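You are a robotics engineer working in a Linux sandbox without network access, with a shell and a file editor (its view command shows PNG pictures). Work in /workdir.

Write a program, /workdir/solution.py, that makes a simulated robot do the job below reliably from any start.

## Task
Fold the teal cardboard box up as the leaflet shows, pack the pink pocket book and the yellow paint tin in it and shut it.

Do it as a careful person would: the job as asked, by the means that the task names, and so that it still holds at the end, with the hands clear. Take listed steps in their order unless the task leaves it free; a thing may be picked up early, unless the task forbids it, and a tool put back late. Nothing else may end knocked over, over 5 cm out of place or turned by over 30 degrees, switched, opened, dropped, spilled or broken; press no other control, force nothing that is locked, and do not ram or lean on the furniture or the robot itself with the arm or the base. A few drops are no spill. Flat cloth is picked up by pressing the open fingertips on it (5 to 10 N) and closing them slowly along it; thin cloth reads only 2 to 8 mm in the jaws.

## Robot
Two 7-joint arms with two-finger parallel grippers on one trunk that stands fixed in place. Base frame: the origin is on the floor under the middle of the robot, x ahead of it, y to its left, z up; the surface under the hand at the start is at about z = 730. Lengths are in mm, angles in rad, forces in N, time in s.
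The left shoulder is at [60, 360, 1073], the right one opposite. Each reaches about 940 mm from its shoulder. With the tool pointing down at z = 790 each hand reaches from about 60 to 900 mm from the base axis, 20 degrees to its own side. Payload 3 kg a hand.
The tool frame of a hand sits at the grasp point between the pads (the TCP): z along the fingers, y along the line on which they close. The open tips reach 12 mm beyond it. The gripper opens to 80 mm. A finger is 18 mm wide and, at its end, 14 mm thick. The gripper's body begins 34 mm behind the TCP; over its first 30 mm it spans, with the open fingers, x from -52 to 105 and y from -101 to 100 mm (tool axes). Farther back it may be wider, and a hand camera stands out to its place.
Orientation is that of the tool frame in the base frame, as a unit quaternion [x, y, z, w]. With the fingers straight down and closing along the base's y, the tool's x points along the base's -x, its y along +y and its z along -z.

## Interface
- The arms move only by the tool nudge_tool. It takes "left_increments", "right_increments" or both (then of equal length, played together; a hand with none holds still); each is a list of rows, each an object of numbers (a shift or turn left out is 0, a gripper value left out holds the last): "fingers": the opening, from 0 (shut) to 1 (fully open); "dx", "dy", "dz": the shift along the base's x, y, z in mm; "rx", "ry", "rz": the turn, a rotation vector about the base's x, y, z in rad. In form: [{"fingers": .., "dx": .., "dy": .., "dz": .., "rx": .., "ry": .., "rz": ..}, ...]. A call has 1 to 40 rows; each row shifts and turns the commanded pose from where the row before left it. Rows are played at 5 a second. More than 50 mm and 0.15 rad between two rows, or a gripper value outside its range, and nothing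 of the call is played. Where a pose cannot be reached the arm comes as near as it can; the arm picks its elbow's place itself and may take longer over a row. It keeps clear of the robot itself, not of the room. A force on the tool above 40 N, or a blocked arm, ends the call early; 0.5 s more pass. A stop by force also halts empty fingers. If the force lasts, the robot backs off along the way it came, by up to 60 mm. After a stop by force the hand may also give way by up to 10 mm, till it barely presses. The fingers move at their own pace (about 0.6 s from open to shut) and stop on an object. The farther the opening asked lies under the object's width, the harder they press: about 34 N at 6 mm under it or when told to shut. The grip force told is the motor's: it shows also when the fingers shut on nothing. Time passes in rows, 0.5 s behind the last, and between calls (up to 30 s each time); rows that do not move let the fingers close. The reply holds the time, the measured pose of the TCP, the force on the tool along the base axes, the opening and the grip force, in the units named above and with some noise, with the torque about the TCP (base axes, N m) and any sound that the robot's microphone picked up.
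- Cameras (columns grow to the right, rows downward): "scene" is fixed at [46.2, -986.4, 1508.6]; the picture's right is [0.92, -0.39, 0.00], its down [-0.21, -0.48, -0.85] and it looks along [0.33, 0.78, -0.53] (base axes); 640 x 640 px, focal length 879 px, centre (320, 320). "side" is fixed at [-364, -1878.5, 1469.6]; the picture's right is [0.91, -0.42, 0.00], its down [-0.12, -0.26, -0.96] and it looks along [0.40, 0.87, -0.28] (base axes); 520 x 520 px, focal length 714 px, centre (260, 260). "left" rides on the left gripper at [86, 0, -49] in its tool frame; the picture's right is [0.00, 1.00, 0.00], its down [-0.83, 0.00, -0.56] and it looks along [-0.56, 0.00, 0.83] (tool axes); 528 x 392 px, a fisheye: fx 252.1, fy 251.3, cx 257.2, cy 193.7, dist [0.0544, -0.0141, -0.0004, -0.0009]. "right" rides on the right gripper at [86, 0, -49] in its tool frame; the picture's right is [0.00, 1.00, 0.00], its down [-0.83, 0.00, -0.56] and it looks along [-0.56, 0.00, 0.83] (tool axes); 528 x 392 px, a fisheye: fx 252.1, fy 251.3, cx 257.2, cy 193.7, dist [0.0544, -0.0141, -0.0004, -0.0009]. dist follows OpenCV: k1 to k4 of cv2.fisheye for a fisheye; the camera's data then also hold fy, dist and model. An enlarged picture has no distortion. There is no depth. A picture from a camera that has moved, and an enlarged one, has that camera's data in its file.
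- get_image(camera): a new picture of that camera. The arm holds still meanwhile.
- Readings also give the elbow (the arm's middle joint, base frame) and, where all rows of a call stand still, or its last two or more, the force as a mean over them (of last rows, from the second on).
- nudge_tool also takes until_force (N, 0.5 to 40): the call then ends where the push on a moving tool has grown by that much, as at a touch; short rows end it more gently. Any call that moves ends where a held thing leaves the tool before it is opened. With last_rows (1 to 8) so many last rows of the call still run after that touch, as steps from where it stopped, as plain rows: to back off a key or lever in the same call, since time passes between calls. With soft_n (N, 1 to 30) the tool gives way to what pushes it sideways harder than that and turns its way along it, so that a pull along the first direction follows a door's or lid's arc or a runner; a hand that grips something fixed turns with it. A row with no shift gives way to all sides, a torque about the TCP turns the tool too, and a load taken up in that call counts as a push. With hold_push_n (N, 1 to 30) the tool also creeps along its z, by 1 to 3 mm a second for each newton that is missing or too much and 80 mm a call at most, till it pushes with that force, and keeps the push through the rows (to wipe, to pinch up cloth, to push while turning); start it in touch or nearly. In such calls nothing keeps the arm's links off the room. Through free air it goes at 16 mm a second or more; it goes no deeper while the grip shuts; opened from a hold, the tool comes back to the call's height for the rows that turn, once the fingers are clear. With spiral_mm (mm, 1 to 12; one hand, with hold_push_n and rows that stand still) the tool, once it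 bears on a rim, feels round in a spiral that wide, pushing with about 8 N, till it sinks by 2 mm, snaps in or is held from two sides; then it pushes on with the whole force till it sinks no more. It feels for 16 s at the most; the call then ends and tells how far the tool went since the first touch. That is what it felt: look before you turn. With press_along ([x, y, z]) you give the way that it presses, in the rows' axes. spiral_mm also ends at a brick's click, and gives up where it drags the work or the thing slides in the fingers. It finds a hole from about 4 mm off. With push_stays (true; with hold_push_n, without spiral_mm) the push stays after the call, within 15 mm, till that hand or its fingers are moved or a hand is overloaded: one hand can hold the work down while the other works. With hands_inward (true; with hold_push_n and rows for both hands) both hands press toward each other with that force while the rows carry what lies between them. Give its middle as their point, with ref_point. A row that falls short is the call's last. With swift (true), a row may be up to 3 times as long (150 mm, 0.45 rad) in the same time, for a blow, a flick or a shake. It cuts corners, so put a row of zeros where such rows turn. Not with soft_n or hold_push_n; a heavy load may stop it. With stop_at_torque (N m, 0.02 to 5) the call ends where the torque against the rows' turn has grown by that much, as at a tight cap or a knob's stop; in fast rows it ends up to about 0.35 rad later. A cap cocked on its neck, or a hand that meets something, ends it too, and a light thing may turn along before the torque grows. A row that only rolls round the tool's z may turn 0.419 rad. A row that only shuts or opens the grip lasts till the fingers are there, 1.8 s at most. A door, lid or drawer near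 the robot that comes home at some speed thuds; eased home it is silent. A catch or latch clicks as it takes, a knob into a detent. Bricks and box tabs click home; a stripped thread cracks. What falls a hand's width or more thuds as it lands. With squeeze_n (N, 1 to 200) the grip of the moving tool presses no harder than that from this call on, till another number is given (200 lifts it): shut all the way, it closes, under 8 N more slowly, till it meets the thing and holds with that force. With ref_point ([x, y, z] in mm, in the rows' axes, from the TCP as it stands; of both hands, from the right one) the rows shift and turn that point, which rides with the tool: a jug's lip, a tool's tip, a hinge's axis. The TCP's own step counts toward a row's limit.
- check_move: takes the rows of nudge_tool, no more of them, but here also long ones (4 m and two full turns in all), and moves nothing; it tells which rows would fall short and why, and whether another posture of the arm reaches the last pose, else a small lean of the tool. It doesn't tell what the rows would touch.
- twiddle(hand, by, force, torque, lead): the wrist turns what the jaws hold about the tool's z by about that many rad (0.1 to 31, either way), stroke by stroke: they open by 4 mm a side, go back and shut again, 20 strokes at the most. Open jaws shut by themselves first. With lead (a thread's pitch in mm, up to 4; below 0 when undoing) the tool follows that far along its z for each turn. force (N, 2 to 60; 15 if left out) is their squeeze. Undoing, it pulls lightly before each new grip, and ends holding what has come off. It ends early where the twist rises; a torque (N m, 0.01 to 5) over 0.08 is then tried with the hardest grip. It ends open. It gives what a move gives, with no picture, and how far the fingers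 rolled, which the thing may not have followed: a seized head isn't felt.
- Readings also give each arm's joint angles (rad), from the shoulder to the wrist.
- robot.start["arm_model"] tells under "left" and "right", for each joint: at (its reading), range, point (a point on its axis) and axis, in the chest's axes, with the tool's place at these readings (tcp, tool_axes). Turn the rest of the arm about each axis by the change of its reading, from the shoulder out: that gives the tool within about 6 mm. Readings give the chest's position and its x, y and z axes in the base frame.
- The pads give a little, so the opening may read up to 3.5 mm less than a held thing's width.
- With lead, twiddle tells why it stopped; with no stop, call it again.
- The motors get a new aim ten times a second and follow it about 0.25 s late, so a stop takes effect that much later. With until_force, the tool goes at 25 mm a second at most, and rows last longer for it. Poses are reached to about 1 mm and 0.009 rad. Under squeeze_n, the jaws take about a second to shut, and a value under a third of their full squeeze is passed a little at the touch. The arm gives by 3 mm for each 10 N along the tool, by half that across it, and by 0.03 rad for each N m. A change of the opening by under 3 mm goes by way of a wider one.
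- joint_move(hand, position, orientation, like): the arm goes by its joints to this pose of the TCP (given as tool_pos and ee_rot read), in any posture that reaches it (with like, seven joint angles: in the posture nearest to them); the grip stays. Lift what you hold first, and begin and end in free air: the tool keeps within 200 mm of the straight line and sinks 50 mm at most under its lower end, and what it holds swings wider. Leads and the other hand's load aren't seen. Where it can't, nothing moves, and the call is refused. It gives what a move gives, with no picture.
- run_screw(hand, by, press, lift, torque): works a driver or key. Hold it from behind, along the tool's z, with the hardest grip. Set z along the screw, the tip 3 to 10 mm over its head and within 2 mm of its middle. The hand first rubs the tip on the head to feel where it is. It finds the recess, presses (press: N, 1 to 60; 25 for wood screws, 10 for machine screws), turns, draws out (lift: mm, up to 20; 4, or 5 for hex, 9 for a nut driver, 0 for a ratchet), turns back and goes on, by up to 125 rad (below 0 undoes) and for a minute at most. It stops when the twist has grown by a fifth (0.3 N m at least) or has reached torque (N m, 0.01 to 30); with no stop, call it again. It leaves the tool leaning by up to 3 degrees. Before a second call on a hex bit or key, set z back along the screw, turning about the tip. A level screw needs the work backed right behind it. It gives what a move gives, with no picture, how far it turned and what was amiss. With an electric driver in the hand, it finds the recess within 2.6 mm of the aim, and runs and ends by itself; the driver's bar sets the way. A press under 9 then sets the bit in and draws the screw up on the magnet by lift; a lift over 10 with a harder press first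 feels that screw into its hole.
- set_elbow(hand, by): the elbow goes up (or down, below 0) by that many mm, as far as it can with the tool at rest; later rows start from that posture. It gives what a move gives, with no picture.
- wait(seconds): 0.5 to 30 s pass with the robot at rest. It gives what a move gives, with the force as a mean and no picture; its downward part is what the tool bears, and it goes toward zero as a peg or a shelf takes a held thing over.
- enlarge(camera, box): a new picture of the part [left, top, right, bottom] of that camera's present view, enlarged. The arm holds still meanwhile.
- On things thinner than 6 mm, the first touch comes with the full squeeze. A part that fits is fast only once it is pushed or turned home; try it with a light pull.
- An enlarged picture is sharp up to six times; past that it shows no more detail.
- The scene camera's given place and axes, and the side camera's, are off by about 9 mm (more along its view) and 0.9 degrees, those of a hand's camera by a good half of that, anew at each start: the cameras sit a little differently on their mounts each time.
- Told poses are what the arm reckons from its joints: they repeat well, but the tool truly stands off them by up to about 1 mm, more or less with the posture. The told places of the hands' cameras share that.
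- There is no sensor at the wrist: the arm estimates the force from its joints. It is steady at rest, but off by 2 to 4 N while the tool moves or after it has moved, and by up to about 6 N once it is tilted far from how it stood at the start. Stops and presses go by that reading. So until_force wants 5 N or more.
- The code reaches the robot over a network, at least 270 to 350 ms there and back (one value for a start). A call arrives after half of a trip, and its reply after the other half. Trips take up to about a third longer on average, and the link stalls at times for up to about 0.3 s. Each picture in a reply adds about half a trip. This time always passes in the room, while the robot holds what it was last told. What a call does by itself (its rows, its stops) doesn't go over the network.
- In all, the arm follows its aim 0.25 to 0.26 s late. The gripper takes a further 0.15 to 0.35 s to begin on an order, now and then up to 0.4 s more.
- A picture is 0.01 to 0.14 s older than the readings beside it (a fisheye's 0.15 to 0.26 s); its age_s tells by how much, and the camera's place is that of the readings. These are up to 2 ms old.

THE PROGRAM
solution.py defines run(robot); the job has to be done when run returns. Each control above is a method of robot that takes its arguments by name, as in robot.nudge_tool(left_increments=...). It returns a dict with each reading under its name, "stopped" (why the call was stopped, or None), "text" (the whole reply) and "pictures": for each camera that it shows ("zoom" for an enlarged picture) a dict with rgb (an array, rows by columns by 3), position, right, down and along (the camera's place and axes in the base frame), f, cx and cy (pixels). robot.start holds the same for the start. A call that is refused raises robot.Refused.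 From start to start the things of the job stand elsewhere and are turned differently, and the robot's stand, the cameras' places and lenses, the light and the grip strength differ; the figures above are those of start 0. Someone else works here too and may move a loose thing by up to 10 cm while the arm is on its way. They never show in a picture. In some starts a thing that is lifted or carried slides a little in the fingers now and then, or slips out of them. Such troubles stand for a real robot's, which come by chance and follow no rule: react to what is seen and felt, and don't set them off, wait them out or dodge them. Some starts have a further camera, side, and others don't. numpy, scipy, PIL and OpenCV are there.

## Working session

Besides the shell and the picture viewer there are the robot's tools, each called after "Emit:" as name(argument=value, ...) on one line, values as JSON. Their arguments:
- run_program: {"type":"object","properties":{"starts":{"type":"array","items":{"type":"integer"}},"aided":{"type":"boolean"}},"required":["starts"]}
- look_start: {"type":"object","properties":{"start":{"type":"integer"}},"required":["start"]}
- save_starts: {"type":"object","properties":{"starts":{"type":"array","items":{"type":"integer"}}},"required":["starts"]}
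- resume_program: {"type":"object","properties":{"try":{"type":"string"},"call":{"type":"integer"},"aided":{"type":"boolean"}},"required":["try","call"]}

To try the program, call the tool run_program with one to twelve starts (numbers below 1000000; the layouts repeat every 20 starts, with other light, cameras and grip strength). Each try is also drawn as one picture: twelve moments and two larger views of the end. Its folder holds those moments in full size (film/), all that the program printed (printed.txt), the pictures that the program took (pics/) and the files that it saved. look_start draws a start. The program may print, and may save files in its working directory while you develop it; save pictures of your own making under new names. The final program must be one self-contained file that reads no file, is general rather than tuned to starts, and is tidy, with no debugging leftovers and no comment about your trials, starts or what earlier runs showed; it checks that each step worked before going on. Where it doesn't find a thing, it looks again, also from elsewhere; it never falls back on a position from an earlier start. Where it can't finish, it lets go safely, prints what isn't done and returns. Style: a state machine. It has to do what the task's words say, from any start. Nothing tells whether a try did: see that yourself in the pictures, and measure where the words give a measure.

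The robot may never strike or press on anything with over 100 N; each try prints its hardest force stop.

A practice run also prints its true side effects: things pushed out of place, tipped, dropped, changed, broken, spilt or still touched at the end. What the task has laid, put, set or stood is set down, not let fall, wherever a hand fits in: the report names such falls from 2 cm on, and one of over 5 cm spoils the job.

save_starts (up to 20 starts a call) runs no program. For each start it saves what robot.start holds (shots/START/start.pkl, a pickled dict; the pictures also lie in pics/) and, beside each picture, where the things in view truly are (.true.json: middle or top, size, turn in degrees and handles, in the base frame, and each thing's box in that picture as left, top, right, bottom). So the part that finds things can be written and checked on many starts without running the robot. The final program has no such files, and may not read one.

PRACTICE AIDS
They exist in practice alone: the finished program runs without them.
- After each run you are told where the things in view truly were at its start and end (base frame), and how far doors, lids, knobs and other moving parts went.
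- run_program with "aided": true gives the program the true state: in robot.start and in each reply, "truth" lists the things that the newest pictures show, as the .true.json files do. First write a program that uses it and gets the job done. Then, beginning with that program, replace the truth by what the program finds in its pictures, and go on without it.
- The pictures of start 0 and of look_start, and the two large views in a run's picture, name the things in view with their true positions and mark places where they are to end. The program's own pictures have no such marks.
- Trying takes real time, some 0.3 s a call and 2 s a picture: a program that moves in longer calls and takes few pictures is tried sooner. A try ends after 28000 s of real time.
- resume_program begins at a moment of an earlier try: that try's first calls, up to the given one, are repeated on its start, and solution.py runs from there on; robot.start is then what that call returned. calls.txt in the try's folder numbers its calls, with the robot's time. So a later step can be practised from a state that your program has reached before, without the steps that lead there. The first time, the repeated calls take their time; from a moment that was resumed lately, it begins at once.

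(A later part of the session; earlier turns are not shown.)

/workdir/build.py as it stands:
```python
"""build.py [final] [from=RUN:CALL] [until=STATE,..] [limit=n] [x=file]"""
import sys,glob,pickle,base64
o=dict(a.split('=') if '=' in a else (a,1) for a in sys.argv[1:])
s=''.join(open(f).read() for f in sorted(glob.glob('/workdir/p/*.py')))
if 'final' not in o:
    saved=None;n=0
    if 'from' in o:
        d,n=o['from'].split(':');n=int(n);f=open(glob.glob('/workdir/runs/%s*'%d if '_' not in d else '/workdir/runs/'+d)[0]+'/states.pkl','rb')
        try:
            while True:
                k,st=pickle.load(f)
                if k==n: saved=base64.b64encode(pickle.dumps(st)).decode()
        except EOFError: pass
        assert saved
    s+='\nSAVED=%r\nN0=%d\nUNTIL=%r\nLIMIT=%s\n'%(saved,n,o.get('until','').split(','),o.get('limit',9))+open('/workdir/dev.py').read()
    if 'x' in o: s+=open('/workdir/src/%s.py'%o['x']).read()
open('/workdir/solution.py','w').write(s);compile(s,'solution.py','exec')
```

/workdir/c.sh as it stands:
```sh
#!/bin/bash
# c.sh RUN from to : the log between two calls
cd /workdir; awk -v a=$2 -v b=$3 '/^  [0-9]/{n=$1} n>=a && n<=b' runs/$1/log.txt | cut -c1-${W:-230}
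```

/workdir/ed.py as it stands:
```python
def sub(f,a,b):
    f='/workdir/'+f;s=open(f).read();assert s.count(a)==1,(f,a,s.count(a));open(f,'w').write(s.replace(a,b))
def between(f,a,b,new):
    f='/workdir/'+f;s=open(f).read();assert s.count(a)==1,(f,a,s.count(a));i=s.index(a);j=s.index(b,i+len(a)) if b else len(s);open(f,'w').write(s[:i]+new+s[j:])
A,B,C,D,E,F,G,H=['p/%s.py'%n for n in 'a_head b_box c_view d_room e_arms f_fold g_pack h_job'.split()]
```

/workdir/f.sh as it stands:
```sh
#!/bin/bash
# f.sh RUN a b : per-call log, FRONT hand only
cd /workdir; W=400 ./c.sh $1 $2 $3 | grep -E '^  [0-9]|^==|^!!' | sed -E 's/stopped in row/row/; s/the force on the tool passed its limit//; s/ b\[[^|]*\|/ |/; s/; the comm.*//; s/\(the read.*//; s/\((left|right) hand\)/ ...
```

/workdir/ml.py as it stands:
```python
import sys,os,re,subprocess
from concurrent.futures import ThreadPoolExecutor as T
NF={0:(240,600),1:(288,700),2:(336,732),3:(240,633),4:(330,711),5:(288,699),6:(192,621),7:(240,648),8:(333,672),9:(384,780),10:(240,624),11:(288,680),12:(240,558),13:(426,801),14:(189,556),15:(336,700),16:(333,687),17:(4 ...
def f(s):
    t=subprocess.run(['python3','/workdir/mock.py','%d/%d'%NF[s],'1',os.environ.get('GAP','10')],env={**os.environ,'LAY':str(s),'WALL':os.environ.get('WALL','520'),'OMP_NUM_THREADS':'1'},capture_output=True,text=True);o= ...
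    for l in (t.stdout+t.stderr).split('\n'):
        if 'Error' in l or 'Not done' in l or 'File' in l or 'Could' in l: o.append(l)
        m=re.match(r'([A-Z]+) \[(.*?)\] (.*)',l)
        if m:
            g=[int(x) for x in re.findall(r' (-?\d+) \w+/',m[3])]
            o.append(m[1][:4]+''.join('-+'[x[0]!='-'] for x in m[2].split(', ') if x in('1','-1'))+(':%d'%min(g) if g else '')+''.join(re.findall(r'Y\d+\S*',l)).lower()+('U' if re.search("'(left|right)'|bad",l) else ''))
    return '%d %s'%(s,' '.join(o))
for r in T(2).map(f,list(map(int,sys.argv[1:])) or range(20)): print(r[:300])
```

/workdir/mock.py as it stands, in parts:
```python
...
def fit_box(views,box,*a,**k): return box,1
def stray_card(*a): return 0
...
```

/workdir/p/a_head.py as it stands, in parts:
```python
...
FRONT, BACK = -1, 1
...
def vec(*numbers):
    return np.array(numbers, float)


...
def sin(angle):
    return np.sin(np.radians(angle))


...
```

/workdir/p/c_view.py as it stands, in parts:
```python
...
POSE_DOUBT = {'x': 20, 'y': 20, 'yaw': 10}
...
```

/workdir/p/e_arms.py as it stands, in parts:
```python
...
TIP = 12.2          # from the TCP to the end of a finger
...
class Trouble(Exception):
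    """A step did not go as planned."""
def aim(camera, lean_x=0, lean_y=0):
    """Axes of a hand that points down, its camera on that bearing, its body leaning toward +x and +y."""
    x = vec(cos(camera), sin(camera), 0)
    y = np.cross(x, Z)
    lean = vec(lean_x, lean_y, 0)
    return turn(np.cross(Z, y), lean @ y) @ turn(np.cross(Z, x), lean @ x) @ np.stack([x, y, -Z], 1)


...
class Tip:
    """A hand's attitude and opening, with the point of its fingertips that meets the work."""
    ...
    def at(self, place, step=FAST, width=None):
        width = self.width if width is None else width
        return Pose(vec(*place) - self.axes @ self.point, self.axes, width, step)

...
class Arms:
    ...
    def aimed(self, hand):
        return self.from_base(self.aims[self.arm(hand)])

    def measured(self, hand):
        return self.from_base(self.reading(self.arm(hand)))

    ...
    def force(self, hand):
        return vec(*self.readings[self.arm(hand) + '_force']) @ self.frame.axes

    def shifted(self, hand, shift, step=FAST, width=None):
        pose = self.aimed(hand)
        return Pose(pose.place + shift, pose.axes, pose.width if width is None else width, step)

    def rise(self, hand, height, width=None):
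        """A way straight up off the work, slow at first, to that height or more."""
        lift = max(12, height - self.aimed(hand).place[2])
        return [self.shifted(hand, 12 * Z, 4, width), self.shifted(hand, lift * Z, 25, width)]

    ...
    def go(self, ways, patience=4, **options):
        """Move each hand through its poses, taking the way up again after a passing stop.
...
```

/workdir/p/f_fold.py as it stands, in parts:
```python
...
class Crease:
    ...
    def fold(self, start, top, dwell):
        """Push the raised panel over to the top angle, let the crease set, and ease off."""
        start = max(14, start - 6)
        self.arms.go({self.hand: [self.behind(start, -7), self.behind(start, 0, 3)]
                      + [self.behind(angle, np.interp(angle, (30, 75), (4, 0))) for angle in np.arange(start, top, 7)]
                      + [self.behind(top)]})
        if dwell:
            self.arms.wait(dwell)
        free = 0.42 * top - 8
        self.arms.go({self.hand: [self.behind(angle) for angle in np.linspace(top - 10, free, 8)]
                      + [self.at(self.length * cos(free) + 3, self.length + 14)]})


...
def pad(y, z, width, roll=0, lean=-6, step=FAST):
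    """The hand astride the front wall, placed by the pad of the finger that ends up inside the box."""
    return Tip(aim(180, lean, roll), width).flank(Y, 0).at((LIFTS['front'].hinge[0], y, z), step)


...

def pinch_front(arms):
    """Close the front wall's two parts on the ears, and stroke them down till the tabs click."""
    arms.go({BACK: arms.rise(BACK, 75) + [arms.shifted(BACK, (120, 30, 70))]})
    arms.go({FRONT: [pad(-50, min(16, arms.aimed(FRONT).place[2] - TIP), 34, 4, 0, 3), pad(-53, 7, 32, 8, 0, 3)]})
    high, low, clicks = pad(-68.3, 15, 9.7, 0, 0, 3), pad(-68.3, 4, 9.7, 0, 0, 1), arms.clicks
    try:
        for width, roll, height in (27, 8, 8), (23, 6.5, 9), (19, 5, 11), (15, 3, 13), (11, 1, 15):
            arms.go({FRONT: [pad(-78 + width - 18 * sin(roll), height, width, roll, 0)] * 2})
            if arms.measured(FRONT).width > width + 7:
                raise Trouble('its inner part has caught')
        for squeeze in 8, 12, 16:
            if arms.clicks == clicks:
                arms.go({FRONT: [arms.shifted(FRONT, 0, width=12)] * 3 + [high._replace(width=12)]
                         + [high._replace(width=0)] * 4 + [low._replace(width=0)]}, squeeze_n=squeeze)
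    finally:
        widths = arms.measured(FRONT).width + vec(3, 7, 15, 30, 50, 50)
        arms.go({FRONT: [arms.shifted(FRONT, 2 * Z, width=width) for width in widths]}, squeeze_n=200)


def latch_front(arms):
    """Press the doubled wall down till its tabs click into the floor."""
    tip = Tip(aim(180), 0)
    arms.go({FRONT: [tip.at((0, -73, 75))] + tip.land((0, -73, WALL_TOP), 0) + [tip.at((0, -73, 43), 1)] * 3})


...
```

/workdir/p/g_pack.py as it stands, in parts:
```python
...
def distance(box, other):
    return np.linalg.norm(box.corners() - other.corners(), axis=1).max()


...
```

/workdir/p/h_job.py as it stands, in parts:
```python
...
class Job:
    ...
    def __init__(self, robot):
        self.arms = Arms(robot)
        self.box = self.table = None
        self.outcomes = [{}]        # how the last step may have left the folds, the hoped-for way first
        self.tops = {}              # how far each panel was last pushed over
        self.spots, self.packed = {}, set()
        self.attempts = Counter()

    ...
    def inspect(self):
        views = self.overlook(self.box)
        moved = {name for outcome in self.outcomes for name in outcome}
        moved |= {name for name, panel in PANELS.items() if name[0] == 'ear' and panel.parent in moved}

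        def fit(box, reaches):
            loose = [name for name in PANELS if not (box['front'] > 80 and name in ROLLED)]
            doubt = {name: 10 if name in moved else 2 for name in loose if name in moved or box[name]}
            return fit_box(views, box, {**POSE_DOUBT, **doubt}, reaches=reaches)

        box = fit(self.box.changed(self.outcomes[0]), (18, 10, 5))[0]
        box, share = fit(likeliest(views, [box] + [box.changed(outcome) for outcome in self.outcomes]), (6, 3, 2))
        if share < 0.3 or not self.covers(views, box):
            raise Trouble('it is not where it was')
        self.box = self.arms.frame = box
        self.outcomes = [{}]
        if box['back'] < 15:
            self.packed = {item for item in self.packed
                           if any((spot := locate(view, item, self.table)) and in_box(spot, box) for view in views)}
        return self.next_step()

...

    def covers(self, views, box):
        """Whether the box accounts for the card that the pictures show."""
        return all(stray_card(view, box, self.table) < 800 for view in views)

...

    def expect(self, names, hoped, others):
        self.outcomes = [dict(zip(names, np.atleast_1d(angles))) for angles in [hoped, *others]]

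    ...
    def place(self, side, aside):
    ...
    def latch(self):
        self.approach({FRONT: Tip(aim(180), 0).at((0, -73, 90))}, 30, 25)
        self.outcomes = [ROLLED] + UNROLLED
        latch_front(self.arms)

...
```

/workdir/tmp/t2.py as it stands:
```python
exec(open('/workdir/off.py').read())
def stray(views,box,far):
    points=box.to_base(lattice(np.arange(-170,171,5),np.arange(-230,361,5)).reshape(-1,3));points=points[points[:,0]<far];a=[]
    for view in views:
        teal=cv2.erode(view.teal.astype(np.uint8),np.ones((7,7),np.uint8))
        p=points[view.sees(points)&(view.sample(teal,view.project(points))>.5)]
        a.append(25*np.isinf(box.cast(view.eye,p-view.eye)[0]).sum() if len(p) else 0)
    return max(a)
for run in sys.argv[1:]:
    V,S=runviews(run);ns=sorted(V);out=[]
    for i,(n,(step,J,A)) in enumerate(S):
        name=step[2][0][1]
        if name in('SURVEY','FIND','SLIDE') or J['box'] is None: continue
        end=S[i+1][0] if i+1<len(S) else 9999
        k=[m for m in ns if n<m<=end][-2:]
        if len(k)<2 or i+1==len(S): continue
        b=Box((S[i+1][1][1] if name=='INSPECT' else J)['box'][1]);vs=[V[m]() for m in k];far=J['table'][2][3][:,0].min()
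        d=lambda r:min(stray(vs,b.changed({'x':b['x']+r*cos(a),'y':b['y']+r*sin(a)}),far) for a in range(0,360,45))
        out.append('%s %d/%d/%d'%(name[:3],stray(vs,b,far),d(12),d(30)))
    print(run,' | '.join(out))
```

```bash
cd /workdir && cat > tmp/e6.py <<'EOF'
from ed import *
between(F,'def pinch_front','def latch_front','''def pinch_front(arms):
    """Close the front wall's two parts on the ears, and push them down till the tabs click."""
    arms.go({BACK: arms.rise(BACK, 75) + [arms.shifted(BACK, (120, 30, 70))]})
    arms.go({FRONT: [pad(-51, min(16, arms.aimed(FRONT).place[2] - TIP), 33, 4, 0, 3), pad(-52, 7, 33, 8, 0, 3)]})
    for width, roll, height in (25, 7.5, 8), (19, 5, 11), (13, 2, 14):
        arms.go({FRONT: [pad(-78 + width - 18 * sin(roll), height, width, roll, 0, 2)] * 2})
    clicks = arms.clicks
    for _ in range(3):
        arms.go({FRONT: [pad(-73.2, 16, 0, 0, 0, 3)] * 4})
        closed = arms.measured(FRONT).width < 13
        for height in 8, 6, 4:
            if closed and arms.clicks == clicks and arms.force(FRONT)[2] < 24:
                arms.go({FRONT: [pad(-73.2, height, 0, 0, 0, 1)] * 2})
        if arms.clicks > clicks or not closed:
            break
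        arms.go({FRONT: [arms.shifted(FRONT, 3 * Z, 2, 14)] * 3 + [pad(-66.2, 16, 14, 0, 0, 3)]})
    widths = arms.measured(FRONT).width + vec(6, 6, 16, 30, 50, 50)
    arms.go({FRONT: [arms.shifted(FRONT, 3 * Z, 2, width) for width in widths]})
    if not closed:
        raise Trouble('its inner part has caught')


''')
sub(F,"start = max(14, start - 6)","start = max(14, 0.75 * start)")
sub(H,"stray_card(view, box, self.table) < 800","stray_card(view, box, self.table) < 1600")
EOF
PYTHONPATH=. python3 tmp/e6.py; sed -i "s/far=J\['table'\]\[2\]\[3\]/far=J['table'][2][4]/" tmp/t2.py; python3 tmp/t2.py 078_start11 078_start14 | sed 's/00\b/00/g' | cut -c1-1100; python3 ml.py 0; python3 build.py from=078_start10:126 until=WING,PLACE,FLAP limit=2
```

```text
078_start11 INS 350/1625/6450 | PLA 225/1125/3975 | INS 200/2000/6725 | SID 25/250/1025 | INS 125/1950/6825 | SID 0/225/900 | INS 150/1575/5850 | SID 0/350/1800 | INS 25/1275/4900 | SID 25/200/1700 | INS 50/1300/4850 | EAR 0/0/525 | INS 75/1300/4725 | EAR 0/25/675 | INS 50/1300/4775 | EAR 75/225/1200 | INS 25/1300/4675 | EAR 100/200/1750 | INS 0/1225/4325 | ROL 0/350/3675 | INS 0/1075/5625 | LAT 100/1600/5350 | INS 0/1125/5675 | PLA 0/975/5400 | INS 0/1050/5400 | WIN 0/350/1275 | INS 0/750/4750 | WIN 0/200/725 | INS 0/650/3850 | FLA 0/375/1100 | INS 0/75/2250 | PLA 0/575/2975 | INS 0/775/4600 | CAR 0/0/1625 | CAR 0/0/1250 | INS 0/800/4450 | SHU 0/150/3575
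078_start14 INS 0/1050/5700 | PLA 25/1400/3825 | INS 0/750/5750 | SID 0/100/725 | INS 0/1750/5825 | PLA 25/1625/5150 | INS 0/1750/5025 | SID 50/125/1100 | INS 0/875/4925 | PLA 50/1700/5350 | INS 0/875/5050 | SID 900/925/2550 | INS 0/925/5075 | SID 950/1000/2500 | INS 0/950/5100 | SID 900/925/2525 | INS 0/875/5050 | SID 925/975/2550
0 
```

Emit:
resume_program(try="078_start10", call=126, aided=true)

```text
start 10: the program ran to its end; ended at 375 s after 39 calls; force stops 0; side effects: none; picture: runs/079_start10/film.png
truly, at the start (base frame, mm): teal cardboard box middle [473.0, 3.0, 731.0], turned 16.0 degrees; pink pocket book middle [328.0, 425.0, 740.0], turned -173.0 degrees; teal cardboard box inside top [472.0, 5.0, 733.0], turned 16.0 degrees; yellow paint tin middle [672.0, 416.0, 739.0], turned 107.0 degrees; teal cardboard box lid flap middle [391.0, 279.0, 731.0], turned to 0.0 degrees (shut 90.0, open 0.0); teal cardboard box lid middle [417.0, 192.0, 731.0], turned to 0.0 degrees (shut 90.0, open 0.0); teal cardboard box right lid wing middle [508.0, 221.0, 731.0], turned to 0.0 degrees (shut 90.0, open 0.0); teal cardboard box front wall middle [501.0, -93.0, 731.0], turned to -0.0 degrees (shut 90.0, open 0.0); teal cardboard box wall top middle [509.0, -120.0, 731.0], turned to -0.0 degrees (shut 90.0, open 0.0); teal cardboard box left lid wing middle [325.0, 167.0, 731.0], turned to 0.0 degrees (shut 90.0, open 0.0); teal cardboard box inner wall middle [517.0, -145.0, 731.0], turned to 0.0 degrees (shut 90.0, open 0.0); teal cardboard box left side middle [371.0, -27.0, 731.0], turned to -0.0 degrees (shut 90.0, open 0.0); teal cardboard box left front ear middle [401.0, -125.0, 731.0], turned to -0.0 degrees (shut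 90.0, open 0.0); teal cardboard box right side middle [574.0, 33.0, 731.0], turned to -0.0 degrees (shut 90.0, open 0.0); teal cardboard box right front ear middle [603.0, -65.0, 731.0], turned to -0.0 degrees (shut 90.0, open 0.0); box leaflet middle [731.0, 35.0, 863.0], turned -94.0 degrees
truly, at the end (base frame, mm): teal cardboard box middle [394.0, -29.0, 731.0], turned 3.0 degrees; pink pocket book middle [328.0, 425.0, 740.0], turned -173.0 degrees; teal cardboard box inside top [394.0, -27.0, 733.0], turned 3.0 degrees; yellow paint tin middle [672.0, 416.0, 739.0], turned 107.0 degrees; teal cardboard box right front ear middle [451.0, -99.0, 756.0], turned to 89.6 degrees (shut 90.0, open 0.0); teal cardboard box wall top middle [399.0, -102.0, 780.0], turned to 86.0 degrees (shut 90.0, open 0.0); teal cardboard box right lid wing middle [478.0, 176.0, 732.0], turned to 0.2 degrees (shut 90.0, open 0.0); teal cardboard box front wall middle [399.0, -105.0, 756.0], turned to 89.4 degrees (shut 90.0, open 0.0); teal cardboard box inner wall middle [398.0, -98.0, 756.0], turned to 93.1 degrees (shut 90.0, open 0.0); teal cardboard box right back ear middle [445.0, 50.0, 756.0], turned to 85.0 degrees (shut 90.0, open 0.0); teal cardboard box right side middle [476.0, -24.0, 756.0], turned to 89.0 degrees (shut 90.0, open 0.0); teal cardboard box lid middle [383.0, 167.0, 731.0], turned to -0.0 degrees (shut 90.0, open 0.0); teal cardboard box left front ear middle [346.0, -105.0, 756.0], turned to 89.6 degrees (shut 90.0, open 0.0); teal cardboard box back wall middle [389.0, 72.0, 731.0], turned to -0.0 degrees (shut 90.0, open 0.0); teal cardboard box lid flap middle [378.0, 258.0, 732.0], turned to 0.1 degrees (shut 90.0, open 0.0); teal cardboard box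 left back ear middle [335.0, 44.0, 756.0], turned to 84.7 degrees (shut 90.0, open 0.0)
truly, parts that move: teal cardboard box lid flap turns from 90 (shut) to 0 (open) degrees: 0 at the start, 0 to 0.1 on the way, 0.1 at the end; teal cardboard box lid turns from 90 (shut) to 0 (open) degrees: 0 at the start, -0.3 to 0.1 on the way, -0 at the end; teal cardboard box right lid wing turns from 90 (shut) to 0 (open) degrees: 0 at the start, 0 to 0.2 on the way, 0.2 at the end; teal cardboard box front wall turns from 90 (shut) to 0 (open) degrees: -0 at the start, -0 to 90.5 on the way, 89.4 at the end; teal cardboard box wall top turns from 90 (shut) to 0 (open) degrees: -0 at the start, -0 to 97.5 on the way, 86 at the end; teal cardboard box left lid wing turns from 90 (shut) to 0 (open) degrees: 0 at the start, 0 to 0.2 on the way, 0.2 at the end; teal cardboard box inner wall turns from 90 (shut) to 0 (open) degrees: 0 at the start, -0.7 to 106.9 on the way, 93.1 at the end; teal cardboard box left side turns from 90 (shut) to 0 (open) degrees: -0 at the start, -0 to 144.9 on the way, 89 at the end
```

```bash
cd /workdir && ./f.sh 079_start10 137 170 | sed -E 's/ (s[NF]|e[NF][fb]|x|ya|ba|li)=-?[0-9]+//g; s/ : the held thing//' | cut -c1-110
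```

```text
  137 f[-35 -121 102] e[-0.2 -0.1 0.9] F[-1 -2 3] w52 | fr=66 to=34 in=12
  138 f[-35 -65 38] e[0.1 0.6 2.1] F[1 0 6] w28 | fr=89 to=98 in=46
  139 | y=-31
  140 f[-42 -67 22] e[0. -0.8 0.9] F[-2 2 4] w34 | y=-34 in=56
  141 f[-41 -66 23] e[0.7 -0. 1. ] F[-2 2 4] w28 | y=-30 to=96 in=64
  142 f[-42 -69 25] e[0.1 -0.5 0.7] F[-2 2 2] w22 | y=-31 to=85 in=79 z=1
  143 f[-42 -72 27] e[0.4 -0.5 0.9] F[-1 1 2] w16 | to=74 in=96 ti=1 z=2
  144 f[-42 -73 28] e[-0. -0.1 -0.1] F[-1 1 -1] w9 | y=-29 to=73 in=107 ti=0 z=4
  145 f[-42 -73 24] e[0.4 -0.3 4.1] F[-4 -1 13] w9 | fr=90 z=1
  146 f[-42 -73 24] e[0.4 -0.2 6. ] F[-4 -2 16] w9 | to=74 in=106
  147 f[-42 -73 24] e[0.5 -0.1 7.6] F[-5 -2 20] w9 | to=77 in=103
  148 f[-42 -74 29] e[0.4 -0.5 0.5] F[-2 2 0] w14 | to=78 in=101
  149 f[-42 -74 29] e[0.5 -0.6 0.4] F[-1 2 0] w9 | to=79
  150 f[-41 -74 28] e[0.7 -0.5 8. ] F[-7 -1 24] w9 | to=80 z=0 ## heard: click, click
  151 f[-42 -74 23] e[-0.2 -0.3 0.1] F[-2 1 -1] w59 | in=99 z=1
== 151 t=349 INSPECT 
  152 f[360 -105 80] e[0.4 -1. -0.4] F[-1 1 0] w59 |
  153 f[490 -150 170] e[0. 0. 0.3] F[-1 3 1] w80 |
== 155 t=354 LATCH 
  156 JM right [0.3 0.1 0.2 2.5 -0. 0.6 -1.1] dq 0.13 t358 |
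  157 f[0 -73 102] e[-0.2 -0.4 0.2] F[1 2 1] w0 |
  160 f[0 -72 63] e[-0.5 0.7 8.2] F[-5 2 20] w0 | to=86 in=94 z=0
== 160 t=367 INSPECT 
  161 f[399 -101 63] e[-0.4 0.6 7.6] F[0 1 0] w22 |
  162 f[398 -102 80] e[-0.8 -0.7 0.2] F[-2 1 0] w22 |
  163 f[490 -150 170] e[0. 0.1 0.5] F[0 1 0] w80 |
== 165 t=374 PLACE [-1, 154]
```

```bash
cd /workdir && cat > tmp/e7.py <<'EOF'
from ed import *
sub(F,"""        for height in 8, 6, 4:
            if closed and arms.clicks == clicks and arms.force(FRONT)[2] < 24:
                arms.go({FRONT: [pad(-73.2, height, 0, 0, 0, 1)] * 2})""",
"""        for height, roll in (8, 4), (6, 7), (4, 9):
            if closed and arms.clicks == clicks and arms.force(FRONT)[2] < 24:
                arms.go({FRONT: [pad(-73.2 - 9 * sin(roll), height, 0, roll, 0, 1)] * 3})""")
sub(F,"    tip = Tip(aim(180), 0)\n","    tip = Tip(aim(180), 1)\n")
sub(H,"Tip(aim(180), 0).at((0, -73, 90))","Tip(aim(180), 1).at((0, -73, 90))")
between(H,"    def covers(","    def expect(",'''    def stray(self, views, box):
        return max(stray_card(view, box, self.table) for view in views)

    def confirm(self):
        """Make sure that the box lies where it was seen, more leniently if the last doubt was groundless."""
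        views = self.arms.views()
        box, share = fit_box(views, self.box, POSE_DOUBT, reaches=(8, 4))
        leniency = 3 if self.doubted and np.linalg.norm(self.doubted.origin - self.box.origin) < 3 else 1
        moved = max(0.2 / (share + 0.01), distance(box, self.box) / 5, self.stray(views, box) / 800) > leniency
        self.doubted = self.box if moved else None
        if moved:
            raise Trouble('the box seems to have moved')

''')
sub(H,"if share < 0.3 or not self.covers(views, box):","if share < 0.3 or self.stray(views, box) > 1100:")
sub(H,"        self.box = self.table = None\n","        self.box = self.table = None\n        self.doubted = None         # the box as it was thought to lie when a close look gainsaid that\n")
EOF
PYTHONPATH=. python3 tmp/e7.py; python3 ml.py 0; python3 build.py from=078_start10:126 until=WING,PLACE,FLAP limit=2
```

```text
0 
```

Emit:
resume_program(try="078_start10", call=126, aided=true)

```text
start 10: the program ran to its end; ended at 347 s after 25 calls; force stops 0; side effects: none; picture: runs/080_start10/film.png
truly, at the start (base frame, mm): teal cardboard box middle [473.0, 3.0, 731.0], turned 16.0 degrees; pink pocket book middle [328.0, 425.0, 740.0], turned -173.0 degrees; teal cardboard box inside top [472.0, 5.0, 733.0], turned 16.0 degrees; yellow paint tin middle [672.0, 416.0, 739.0], turned 107.0 degrees; teal cardboard box lid flap middle [391.0, 279.0, 731.0], turned to 0.0 degrees (shut 90.0, open 0.0); teal cardboard box lid middle [417.0, 192.0, 731.0], turned to 0.0 degrees (shut 90.0, open 0.0); teal cardboard box right lid wing middle [508.0, 221.0, 731.0], turned to 0.0 degrees (shut 90.0, open 0.0); teal cardboard box front wall middle [501.0, -93.0, 731.0], turned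 to -0.0 degrees (shut 90.0, open 0.0); teal cardboard box wall top middle [509.0, -120.0, 731.0], turned to -0.0 degrees (shut 90.0, open 0.0); teal cardboard box left lid wing middle [325.0, 167.0, 731.0], turned to 0.0 degrees (shut 90.0, open 0.0); teal cardboard box inner wall middle [517.0, -145.0, 731.0], turned to 0.0 degrees (shut 90.0, open 0.0); teal cardboard box left side middle [371.0, -27.0, 731.0], turned to -0.0 degrees (shut 90.0, open 0.0); teal cardboard box left front ear middle [401.0, -125.0, 731.0], turned to -0.0 degrees (shut 90.0, open 0.0); teal cardboard box right side middle [574.0, 33.0, 731.0], turned to -0.0 degrees (shut 90.0, open 0.0); teal cardboard box right front ear middle [603.0, -65.0, 731.0], turned to -0.0 degrees (shut 90.0, open 0.0); box leaflet middle [731.0, 35.0, 863.0], turned -94.0 degrees
truly, at the end (base frame, mm): teal cardboard box middle [393.0, -29.0, 731.0], turned 3.0 degrees; pink pocket book middle [328.0, 425.0, 740.0], turned -173.0 degrees; teal cardboard box inside top [393.0, -27.0, 733.0], turned 3.0 degrees; yellow paint tin middle [672.0, 416.0, 739.0], turned 107.0 degrees; teal cardboard box right front ear middle [450.0, -99.0, 756.0], turned to 89.6 degrees (shut 90.0, open 0.0); teal cardboard box wall top middle [397.0, -102.0, 780.0], turned to 79.3 degrees (shut 90.0, open 0.0); teal cardboard box right lid wing middle [476.0, 176.0, 732.0], turned to 0.2 degrees (shut 90.0, open 0.0); teal cardboard box front wall middle [398.0, -105.0, 756.0], turned to 89.5 degrees (shut 90.0, open 0.0); teal cardboard box inner wall middle [397.0, -98.0, 757.0], turned to 99.7 degrees (shut 90.0, open 0.0); teal cardboard box right back ear middle [444.0, 50.0, 756.0], turned to 85.0 degrees (shut 90.0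, open 0.0); teal cardboard box right side middle [475.0, -24.0, 756.0], turned to 88.8 degrees (shut 90.0, open 0.0); teal cardboard box lid middle [381.0, 167.0, 732.0], turned to -0.0 degrees (shut 90.0, open 0.0); teal cardboard box left front ear middle [345.0, -105.0, 756.0], turned to 89.6 degrees (shut 90.0, open 0.0); teal cardboard box back wall middle [387.0, 72.0, 732.0], turned to 0.0 degrees (shut 90.0, open 0.0); teal cardboard box lid flap middle [376.0, 258.0, 732.0], turned to 0.0 degrees (shut 90.0, open 0.0); teal cardboard box left back ear middle [334.0, 44.0, 756.0], turned to 84.7 degrees (shut 90.0, open 0.0)
truly, parts that move: teal cardboard box lid flap turns from 90 (shut) to 0 (open) degrees: 0 at the start, 0 to 0 on the way, 0 at the end; teal cardboard box lid turns from 90 (shut) to 0 (open) degrees: 0 at the start, 0 to 0.1 on the way, -0 at the end; teal cardboard box right lid wing turns from 90 (shut) to 0 (open) degrees: 0 at the start, 0 to 0.2 on the way, 0.2 at the end; teal cardboard box front wall turns from 90 (shut) to 0 (open) degrees: -0 at the start, -0 to 90.6 on the way, 89.5 at the end; teal cardboard box wall top turns from 90 (shut) to 0 (open) degrees: -0 at the start, -0 to 98.2 on the way, 79.3 at the end; teal cardboard box left lid wing turns from 90 (shut) to 0 (open) degrees: 0 at the start, 0 to 0 on the way, 0 at the end; teal cardboard box inner wall turns from 90 (shut) to 0 (open) degrees: 0 at the start, -0.4 to 108.9 on the way, 99.7 at the end; teal cardboard box left side turns from 90 (shut) to 0 (open) degrees: -0 at the start, -0 to 90.6 on the way, 88.8 at the end
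```

```bash
cd /workdir && ./f.sh 080_start10 141 170 | sed -E 's/ (s[NF]|e[NF][fb]|x|ya|ba|li)=-?[0-9]+//g; s/ : the held thing//' | cut -c1-110
```

```text
  141 f[-42 -67 23] e[0.1 -0.6 1. ] F[-3 2 5] w28 | y=-31 to=96 in=62
  142 f[-42 -69 24] e[-0.1 -0.3 0.5] F[-2 2 2] w23 | fr=89 to=86 in=78 z=1
  143 f[-42 -72 27] e[-0.2 0.1 0.4] F[-1 2 2] w16 | to=74 in=96 ti=1 z=2
  144 f[-41 -74 28] e[0.6 -0.7 -0.1] F[-1 1 0] w10 | y=-30 fr=90 to=70 in=109
  145 f[-42 -73 24] e[0.3 -0.2 4.1] F[-3 1 12] w9 | y=-29 to=77 in=104 ti=0 z=0
  146 f[-42 -73 24] e[0.3 -0.1 5.9] F[-5 -4 20] w10 | to=79 in=101 ## heard: click, click
  147 f[-42 -73 21] e[0.2 -0.3 -0.1] F[0 2 1] w60 | in=100
== 147 t=341 INSPECT 
  148 f[360 -105 80] e[0.5 -1. -0.1] F[-1 2 -1] w60 |
  149 f[490 -151 170] e[0.2 -1.3 -0.1] F[-1 2 -1] w80 |
== 151 t=346 PLACE [0, None]
```

```bash
cd /workdir && ls && wc -l p/*.py && cat build.py && cat dev.py && cat s.sh c.sh f.sh
```

```text
bak
build.py
c.sh
clear.py
dev.py
ed.py
elb.py
f.sh
gaps.py
kin.py
l.sh
last.sh
m.sh
mk.sh
ml.py
mm.sh
mock.py
mont.py
off.py
opt.py
opts.py
p
pics
runs
s.sh
shots
solution.py
src
start0
sw.sh
sw2.py
swivel.py
swlib.py
tmp
   48 p/a_head.py
  115 p/b_box.py
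  156 p/c_view.py
  126 p/d_room.py
  209 p/e_arms.py
  230 p/f_fold.py
  122 p/g_pack.py
  429 p/h_job.py
 1435 total
"""build.py [final] [from=RUN:CALL] [until=STATE,..] [limit=n] [x=file]"""
import sys,glob,pickle,base64
o=dict(a.split('=') if '=' in a else (a,1) for a in sys.argv[1:])
s=''.join(open(f).read() for f in sorted(glob.glob('/workdir/p/*.py')))
if 'final' not in o:
    saved=None;n=0
    if 'from' in o:
        d,n=o['from'].split(':');n=int(n);f=open(glob.glob('/workdir/runs/%s*'%d if '_' not in d else '/workdir/runs/'+d)[0]+'/states.pkl','rb')
        try:
            while True:
                k,st=pickle.load(f)
                if k==n: saved=base64.b64encode(pickle.dumps(st)).decode()
        except EOFError: pass
        assert saved
    s+='\nSAVED=%r\nN0=%d\nUNTIL=%r\nLIMIT=%s\n'%(saved,n,o.get('until','').split(','),o.get('limit',9))+open('/workdir/dev.py').read()
    if 'x' in o: s+=open('/workdir/src/%s.py'%o['x']).read()
open('/workdir/solution.py','w').write(s);compile(s,'solution.py','exec')


# ================================================================ development harness
import pickle,base64,time,traceback,builtins
np.set_printoptions(precision=1,suppress=True,linewidth=220)
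LOG=open('log.txt','w');TRACE=open('trace.pkl','wb');STATES=open('states.pkl','wb')
def log(*a): builtins.print(*a,file=LOG,flush=True)
def print(*a): log('!!',*a)
def short(n): return n[:2] if isinstance(n,str) else n[0][0]+''.join('NF'[(n[1]+1)//2])+(''.join('fb'[(n[2]+1)//2]) if len(n)>2 else '')
def truebox(T):
    T={k.replace('teal cardboard box','').strip() or 'box':v for k,v in T.items()}
    if 'box' not in T: return None
    b=T['box'];M={'left side':(-81.5,0),'right side':(81.5,0),'front wall':(0,-76.6),'back wall':(0,76.7)}
    if abs(T.get('back wall',{}).get('now',9))<2:
        M['lid']=(0,124.6)
        if abs(T.get('lid',{}).get('now',9))<2: M['lid flap']=(0,267.6)
    if abs(T.get('front wall',{}).get('now',9))<1: M['wall top']=(0,-124.6);M['inner wall']=(0,-131.3)
    a=np.array([0j]+[complex(*M[k]) for k in M if k in T]);q=np.array([complex(*b['centre'][:2])]+[complex(*T[k]['pivot'][:2]) for k in M if k in T])
    e=np.sum((q-q.mean())*np.conj(a-a.mean()))+3000*np.exp(1j*np.radians(b['yaw']));e/=abs(e);o=q.mean()-e*a.mean()
    st={'x':o.real,'y':o.imag,'yaw':np.degrees(np.angle(e))};m=1 if e.real>0 else -1
    N={'front wall':'front','wall top':'top','inner wall':'inner','back wall':'back','lid':'lid','lid flap':'flap'}
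    for w,s in(('left',-m),('right',m)): N.update({w+' side':('side',s),w+' front ear':('ear',s,-1),w+' back ear':('ear',s,1),w+' lid wing':('wing',s)})
    for k,n in N.items():
        if k in T: st[n]=T[k]['now']
    st['tilt']=b['tilt'];st['z']=b['centre'][2]-731
    return st
class Halt(BaseException): pass
class Spy:
    def __init__(s,robot):
        s.robot=robot;s.start=robot.start;s.Refused=robot.Refused;s.n=N0;s.T={};s.tb={};s.shown={};s.job=None;s.note(robot.start)
    def note(s,r):
        T={t['name']:t for t in r.get('truth',[])};s.T.update(T);s.tb.update(truebox(T) or {})
    def __getattr__(s,name):
        def call(**k):
            r=getattr(s.robot,name)(**k);s.n+=1;s.note(r);A=s.job.arms
            pickle.dump((name,k,{**{a:b for a,b in r.items() if a!='pictures'},'n':s.n}),TRACE);TRACE.flush()
            if name in('nudge_tool','wait','set_elbow','joint_move'):
                A.readings.update(r);o='  %d'%s.n
                for h in(FRONT,BACK):
                    if k.get('hand')==A.arm(h): o+=' JM %s %s dq %.2f t%.0f'%(k['hand'],vec(*r[k['hand']+'_joint angles']),np.abs(vec(*k['like'])-r[k['hand']+'_joint angles']).max(),r['clock'])
                    if A.arm(h)+'_increments' in k or np.abs(A.force(h)).max()>5:
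                        o+=' %s%s e%s F%s w%.0f'%('fb'[h>0],np.round(A.measured(h).place).astype(int),A.measured(h).place-A.aimed(h).place,np.round(A.force(h)).astype(int),A.measured(h).width)
                ch={n:v for n,v in s.tb.items() if abs(v-s.shown.get(n,0))>.9};s.shown.update(ch)
                ex=[l for l in r['text'].split('\n') if not l.startswith(('left_','right_','left joints','right joints','clock','chest','head','stops so','hardest','taken'))]
                log(re.sub(r'\[ +','[',re.sub(r'(?<=\S)  +',' ',o)),'|',*['%s=%.0f'%(short(n),v) for n,v in ch.items()],*['## '+l[:170] for l in ex if l])
            return r
        return call
def plain(o):
    if isinstance(o,Item): return ('@item',o.name)
    if isinstance(o,State): return ('@state',o.name)
    if isinstance(o,Box): return ('@box',o.state)
    if isinstance(o,tuple) and hasattr(o,'_fields'): return ('@nt',type(o).__name__,tuple(map(plain,o)))
    if isinstance(o,dict): return type(o)({plain(k):plain(v) for k,v in o.items()})
    if isinstance(o,(list,tuple,set)): return type(o)(map(plain,o))
    return o
def unplain(o):
    if isinstance(o,tuple) and o and isinstance(o[0],str) and o[0][0]=='@':
        return {'@item':lambda:BOOK if o[1]==BOOK.name else TIN,'@state':lambda:State[o[1]],'@box':lambda:Box(o[1]),'@nt':lambda:globals()[o[1]](*map(unplain,o[2]))}[o[0]]()
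    if isinstance(o,dict): return type(o)({unplain(k):unplain(v) for k,v in o.items()})
    if isinstance(o,(list,tuple,set)): return type(o)(map(unplain,o))
    return o
_fit=fit_box
def fit_box(views,box,doubt,*a,**k):
    t=time.process_time();b,share=_fit(views,box,doubt,*a,**k)
    log('    fit %d share %.2f moved %.1f (%.1fs)'%(len(doubt),share,distance(b,box),time.process_time()-t));return b,share
_stray=stray_card
def stray_card(*a):
    s=_stray(*a)
    if s>600: log('!! stray',s)
    return s
def snap(job,tag,cam='scene',at=(0,0,20),half=150):
    from PIL import Image
    A=job.arms;c=A.call('get_image',camera=cam)['pictures'][cam];d=job.box.to_base(vec(*at))-c['position'];z=d@c['along']
    k=half*c['f']/z;W=c['rgb'].shape[1];u=np.clip(d@c['right']/z*c['f']+c['cx'],k,W-k);v=np.clip(d@c['down']/z*c['f']+c['cy'],k,W-k)
    Image.fromarray(A.call('enlarge',camera=cam,box=[int(u-k),int(v-k),int(u+k),int(v+k)])['pictures']['zoom']['rgb']).save('s%03d_%s.png'%(A.robot.n,tag))
def run(robot):
    global JOB
    spy=Spy(robot);step=Step(State.SURVEY)
    if SAVED:
        step,J,A=unplain(pickle.loads(base64.b64decode(SAVED)));spy.start={**A['readings'],**robot.start}
    JOB=job=spy.job=Job(spy)
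    if SAVED: vars(job).update(J);vars(job.arms).update(A);job.attempts[step]-=1
    def wrapped(state):
        f=getattr(job,state.name.lower())
        def g(*a):
            A={k:v for k,v in vars(job.arms).items() if k!='robot'};A['readings']={k:v for k,v in A['readings'].items() if k not in('pictures','truth')}
            pickle.dump((spy.n,plain((Step(state,a),{k:v for k,v in vars(job).items() if k!='arms' and not callable(v)},A))),STATES);STATES.flush()
            log('== %d t=%.0f %s %s'%(spy.n,job.arms.readings['clock'],state.name,[getattr(x,'name',x) for x in a] or ''))
            if state.name in UNTIL or (state.name not in('INSPECT','FIND') and job.attempts[Step(state,a)]>LIMIT+2*(state.name in('SIDE','SLIDE','PLACE'))): raise Halt
            r=f(*a);b=job.box
            if state.name in('INSPECT','SURVEY'):
                T=spy.tb
                log('   seen',*['%s=%.1f'%(short(n),v)+('(%+.1f)'%wrap(v-T[n]) if n in T and abs(wrap(v-T[n]))>(.6 if n in('x','y','yaw') else 1.5) else '') for n,v in b.state.items() if v or abs(T.get(n,0))>2],'elb',np.round(vec(*job.arms.readings['left_elbow'])[1]),np.round(vec(*job.arms.readings['right_elbow'])[1]))
                if state.name=='SURVEY': log('   table',vec(*job.table[:4]),'goal',work_pose(b,job.table).origin,[(s and (s.place[:2],round(s.yaw),s.whole)) for s in job.spots.values()])
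            if state.name=='FIND':
                s=job.spots[a[0]];t=spy.T.get({BOOK:'pink ',TIN:'yellow '}[a[0]]+a[0].name)
                log('   spot',s.place,'in box',b.from_base(s.place),'yaw %.1f'%wrap(s.yaw-b['yaw'],180),t and ('err',s.place[:2]-t['centre'][:2],round(wrap(s.yaw-t['yaw'],180),1),t['tilt']))
            return r
        setattr(job,state.name.lower(),g)
    for state in State:
        if state is not State.DONE: wrapped(state)
    try:
        if 'experiment' in globals(): experiment(job)
        else: job.run(step)
    except Halt: log('halted')
    except Exception: log(traceback.format_exc())
#!/bin/bash
# s.sh RUNGLOB [fromcall] : terse summary of the logs
cd /workdir; for d in runs/$1*; do echo -n "#### ${d#runs/} $(tail -1 $d/calls.txt | cut -d' ' -f1-2):"; grep -E '^==|^!!|##|^   (seen|table|spot)|^halted|Error|^  File' $d/log.txt | python3 -c "
import sys,re
last={};n=0;N=int('${2:-0}')
for l in sys.stdin:
    l=l.rstrip()
    if l.startswith('=='): n=int(l.split()[1])
    if l.startswith('   seen'):
        o=[]
        for k,v,e in re.findall(r'(\w+)=(-?[\d.]+)(\([^)]*\))?',l):
            if e and (abs(float(e[1:-1]))<(2.5 if k in('x','y') else 1 if k=='ya' else 8 if float(v)==0 else 4) or k in('to','in')): e=''
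            if e or abs(float(v)-last.get(k,0))>(8 if k[0]=='e' else 5) and k not in('to','in'): o.append('%s%.0f%s'%('' if not e and k[0] in'ew' else k,float(v),e))
            last[k]=float(v)
        if n>=N and o: print('>'+','.join(o),end='')
    elif n<N or 'INSPECT' in l: pass
    elif l.startswith('=='): print(' '+re.sub(r' t=\d+|[][,\x27 ]|None|pocket|paint','',l[3:].replace('-1','-').replace('[1','[+').replace(' 1]','+')).strip(),end='')
    elif '##' in l:
        m=re.search(r'limit at (\d+)',l)
        print('{%s}'%(m[1]+'N' if m else 'left' if 'left the tool' in l else 'touch' if 'as much' in l else 'c'*l.count('click') if 'click' in l else l.split()[0]+l[l.index('##')+2:][:130]),end='')
    elif l.startswith('   spot'):
        m=re.search(r'in box \[(.*?)\] yaw (\S+)',l);print('(%.0f,%.0f,%.0f)'%(*map(float,m[1].split()[:2]),float(m[2])),end='')
    elif l.startswith('   table'): pass
    else: print(' '+l[:150].replace('. Looking again.',''),end='')
print()"; done
#!/bin/bash
# c.sh RUN from to : the log between two calls
cd /workdir; awk -v a=$2 -v b=$3 '/^  [0-9]/{n=$1} n>=a && n<=b' runs/$1/log.txt | cut -c1-${W:-230}
#!/bin/bash
# f.sh RUN a b : per-call log, FRONT hand only
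cd /workdir; W=400 ./c.sh $1 $2 $3 | grep -E '^  [0-9]|^==|^!!' | sed -E 's/stopped in row/row/; s/the force on the tool passed its limit//; s/ b\[[^|]*\|/ |/; s/; the comm.*//; s/\(the read.*//; s/\((left|right) hand\)//' | cut -c1-150
```

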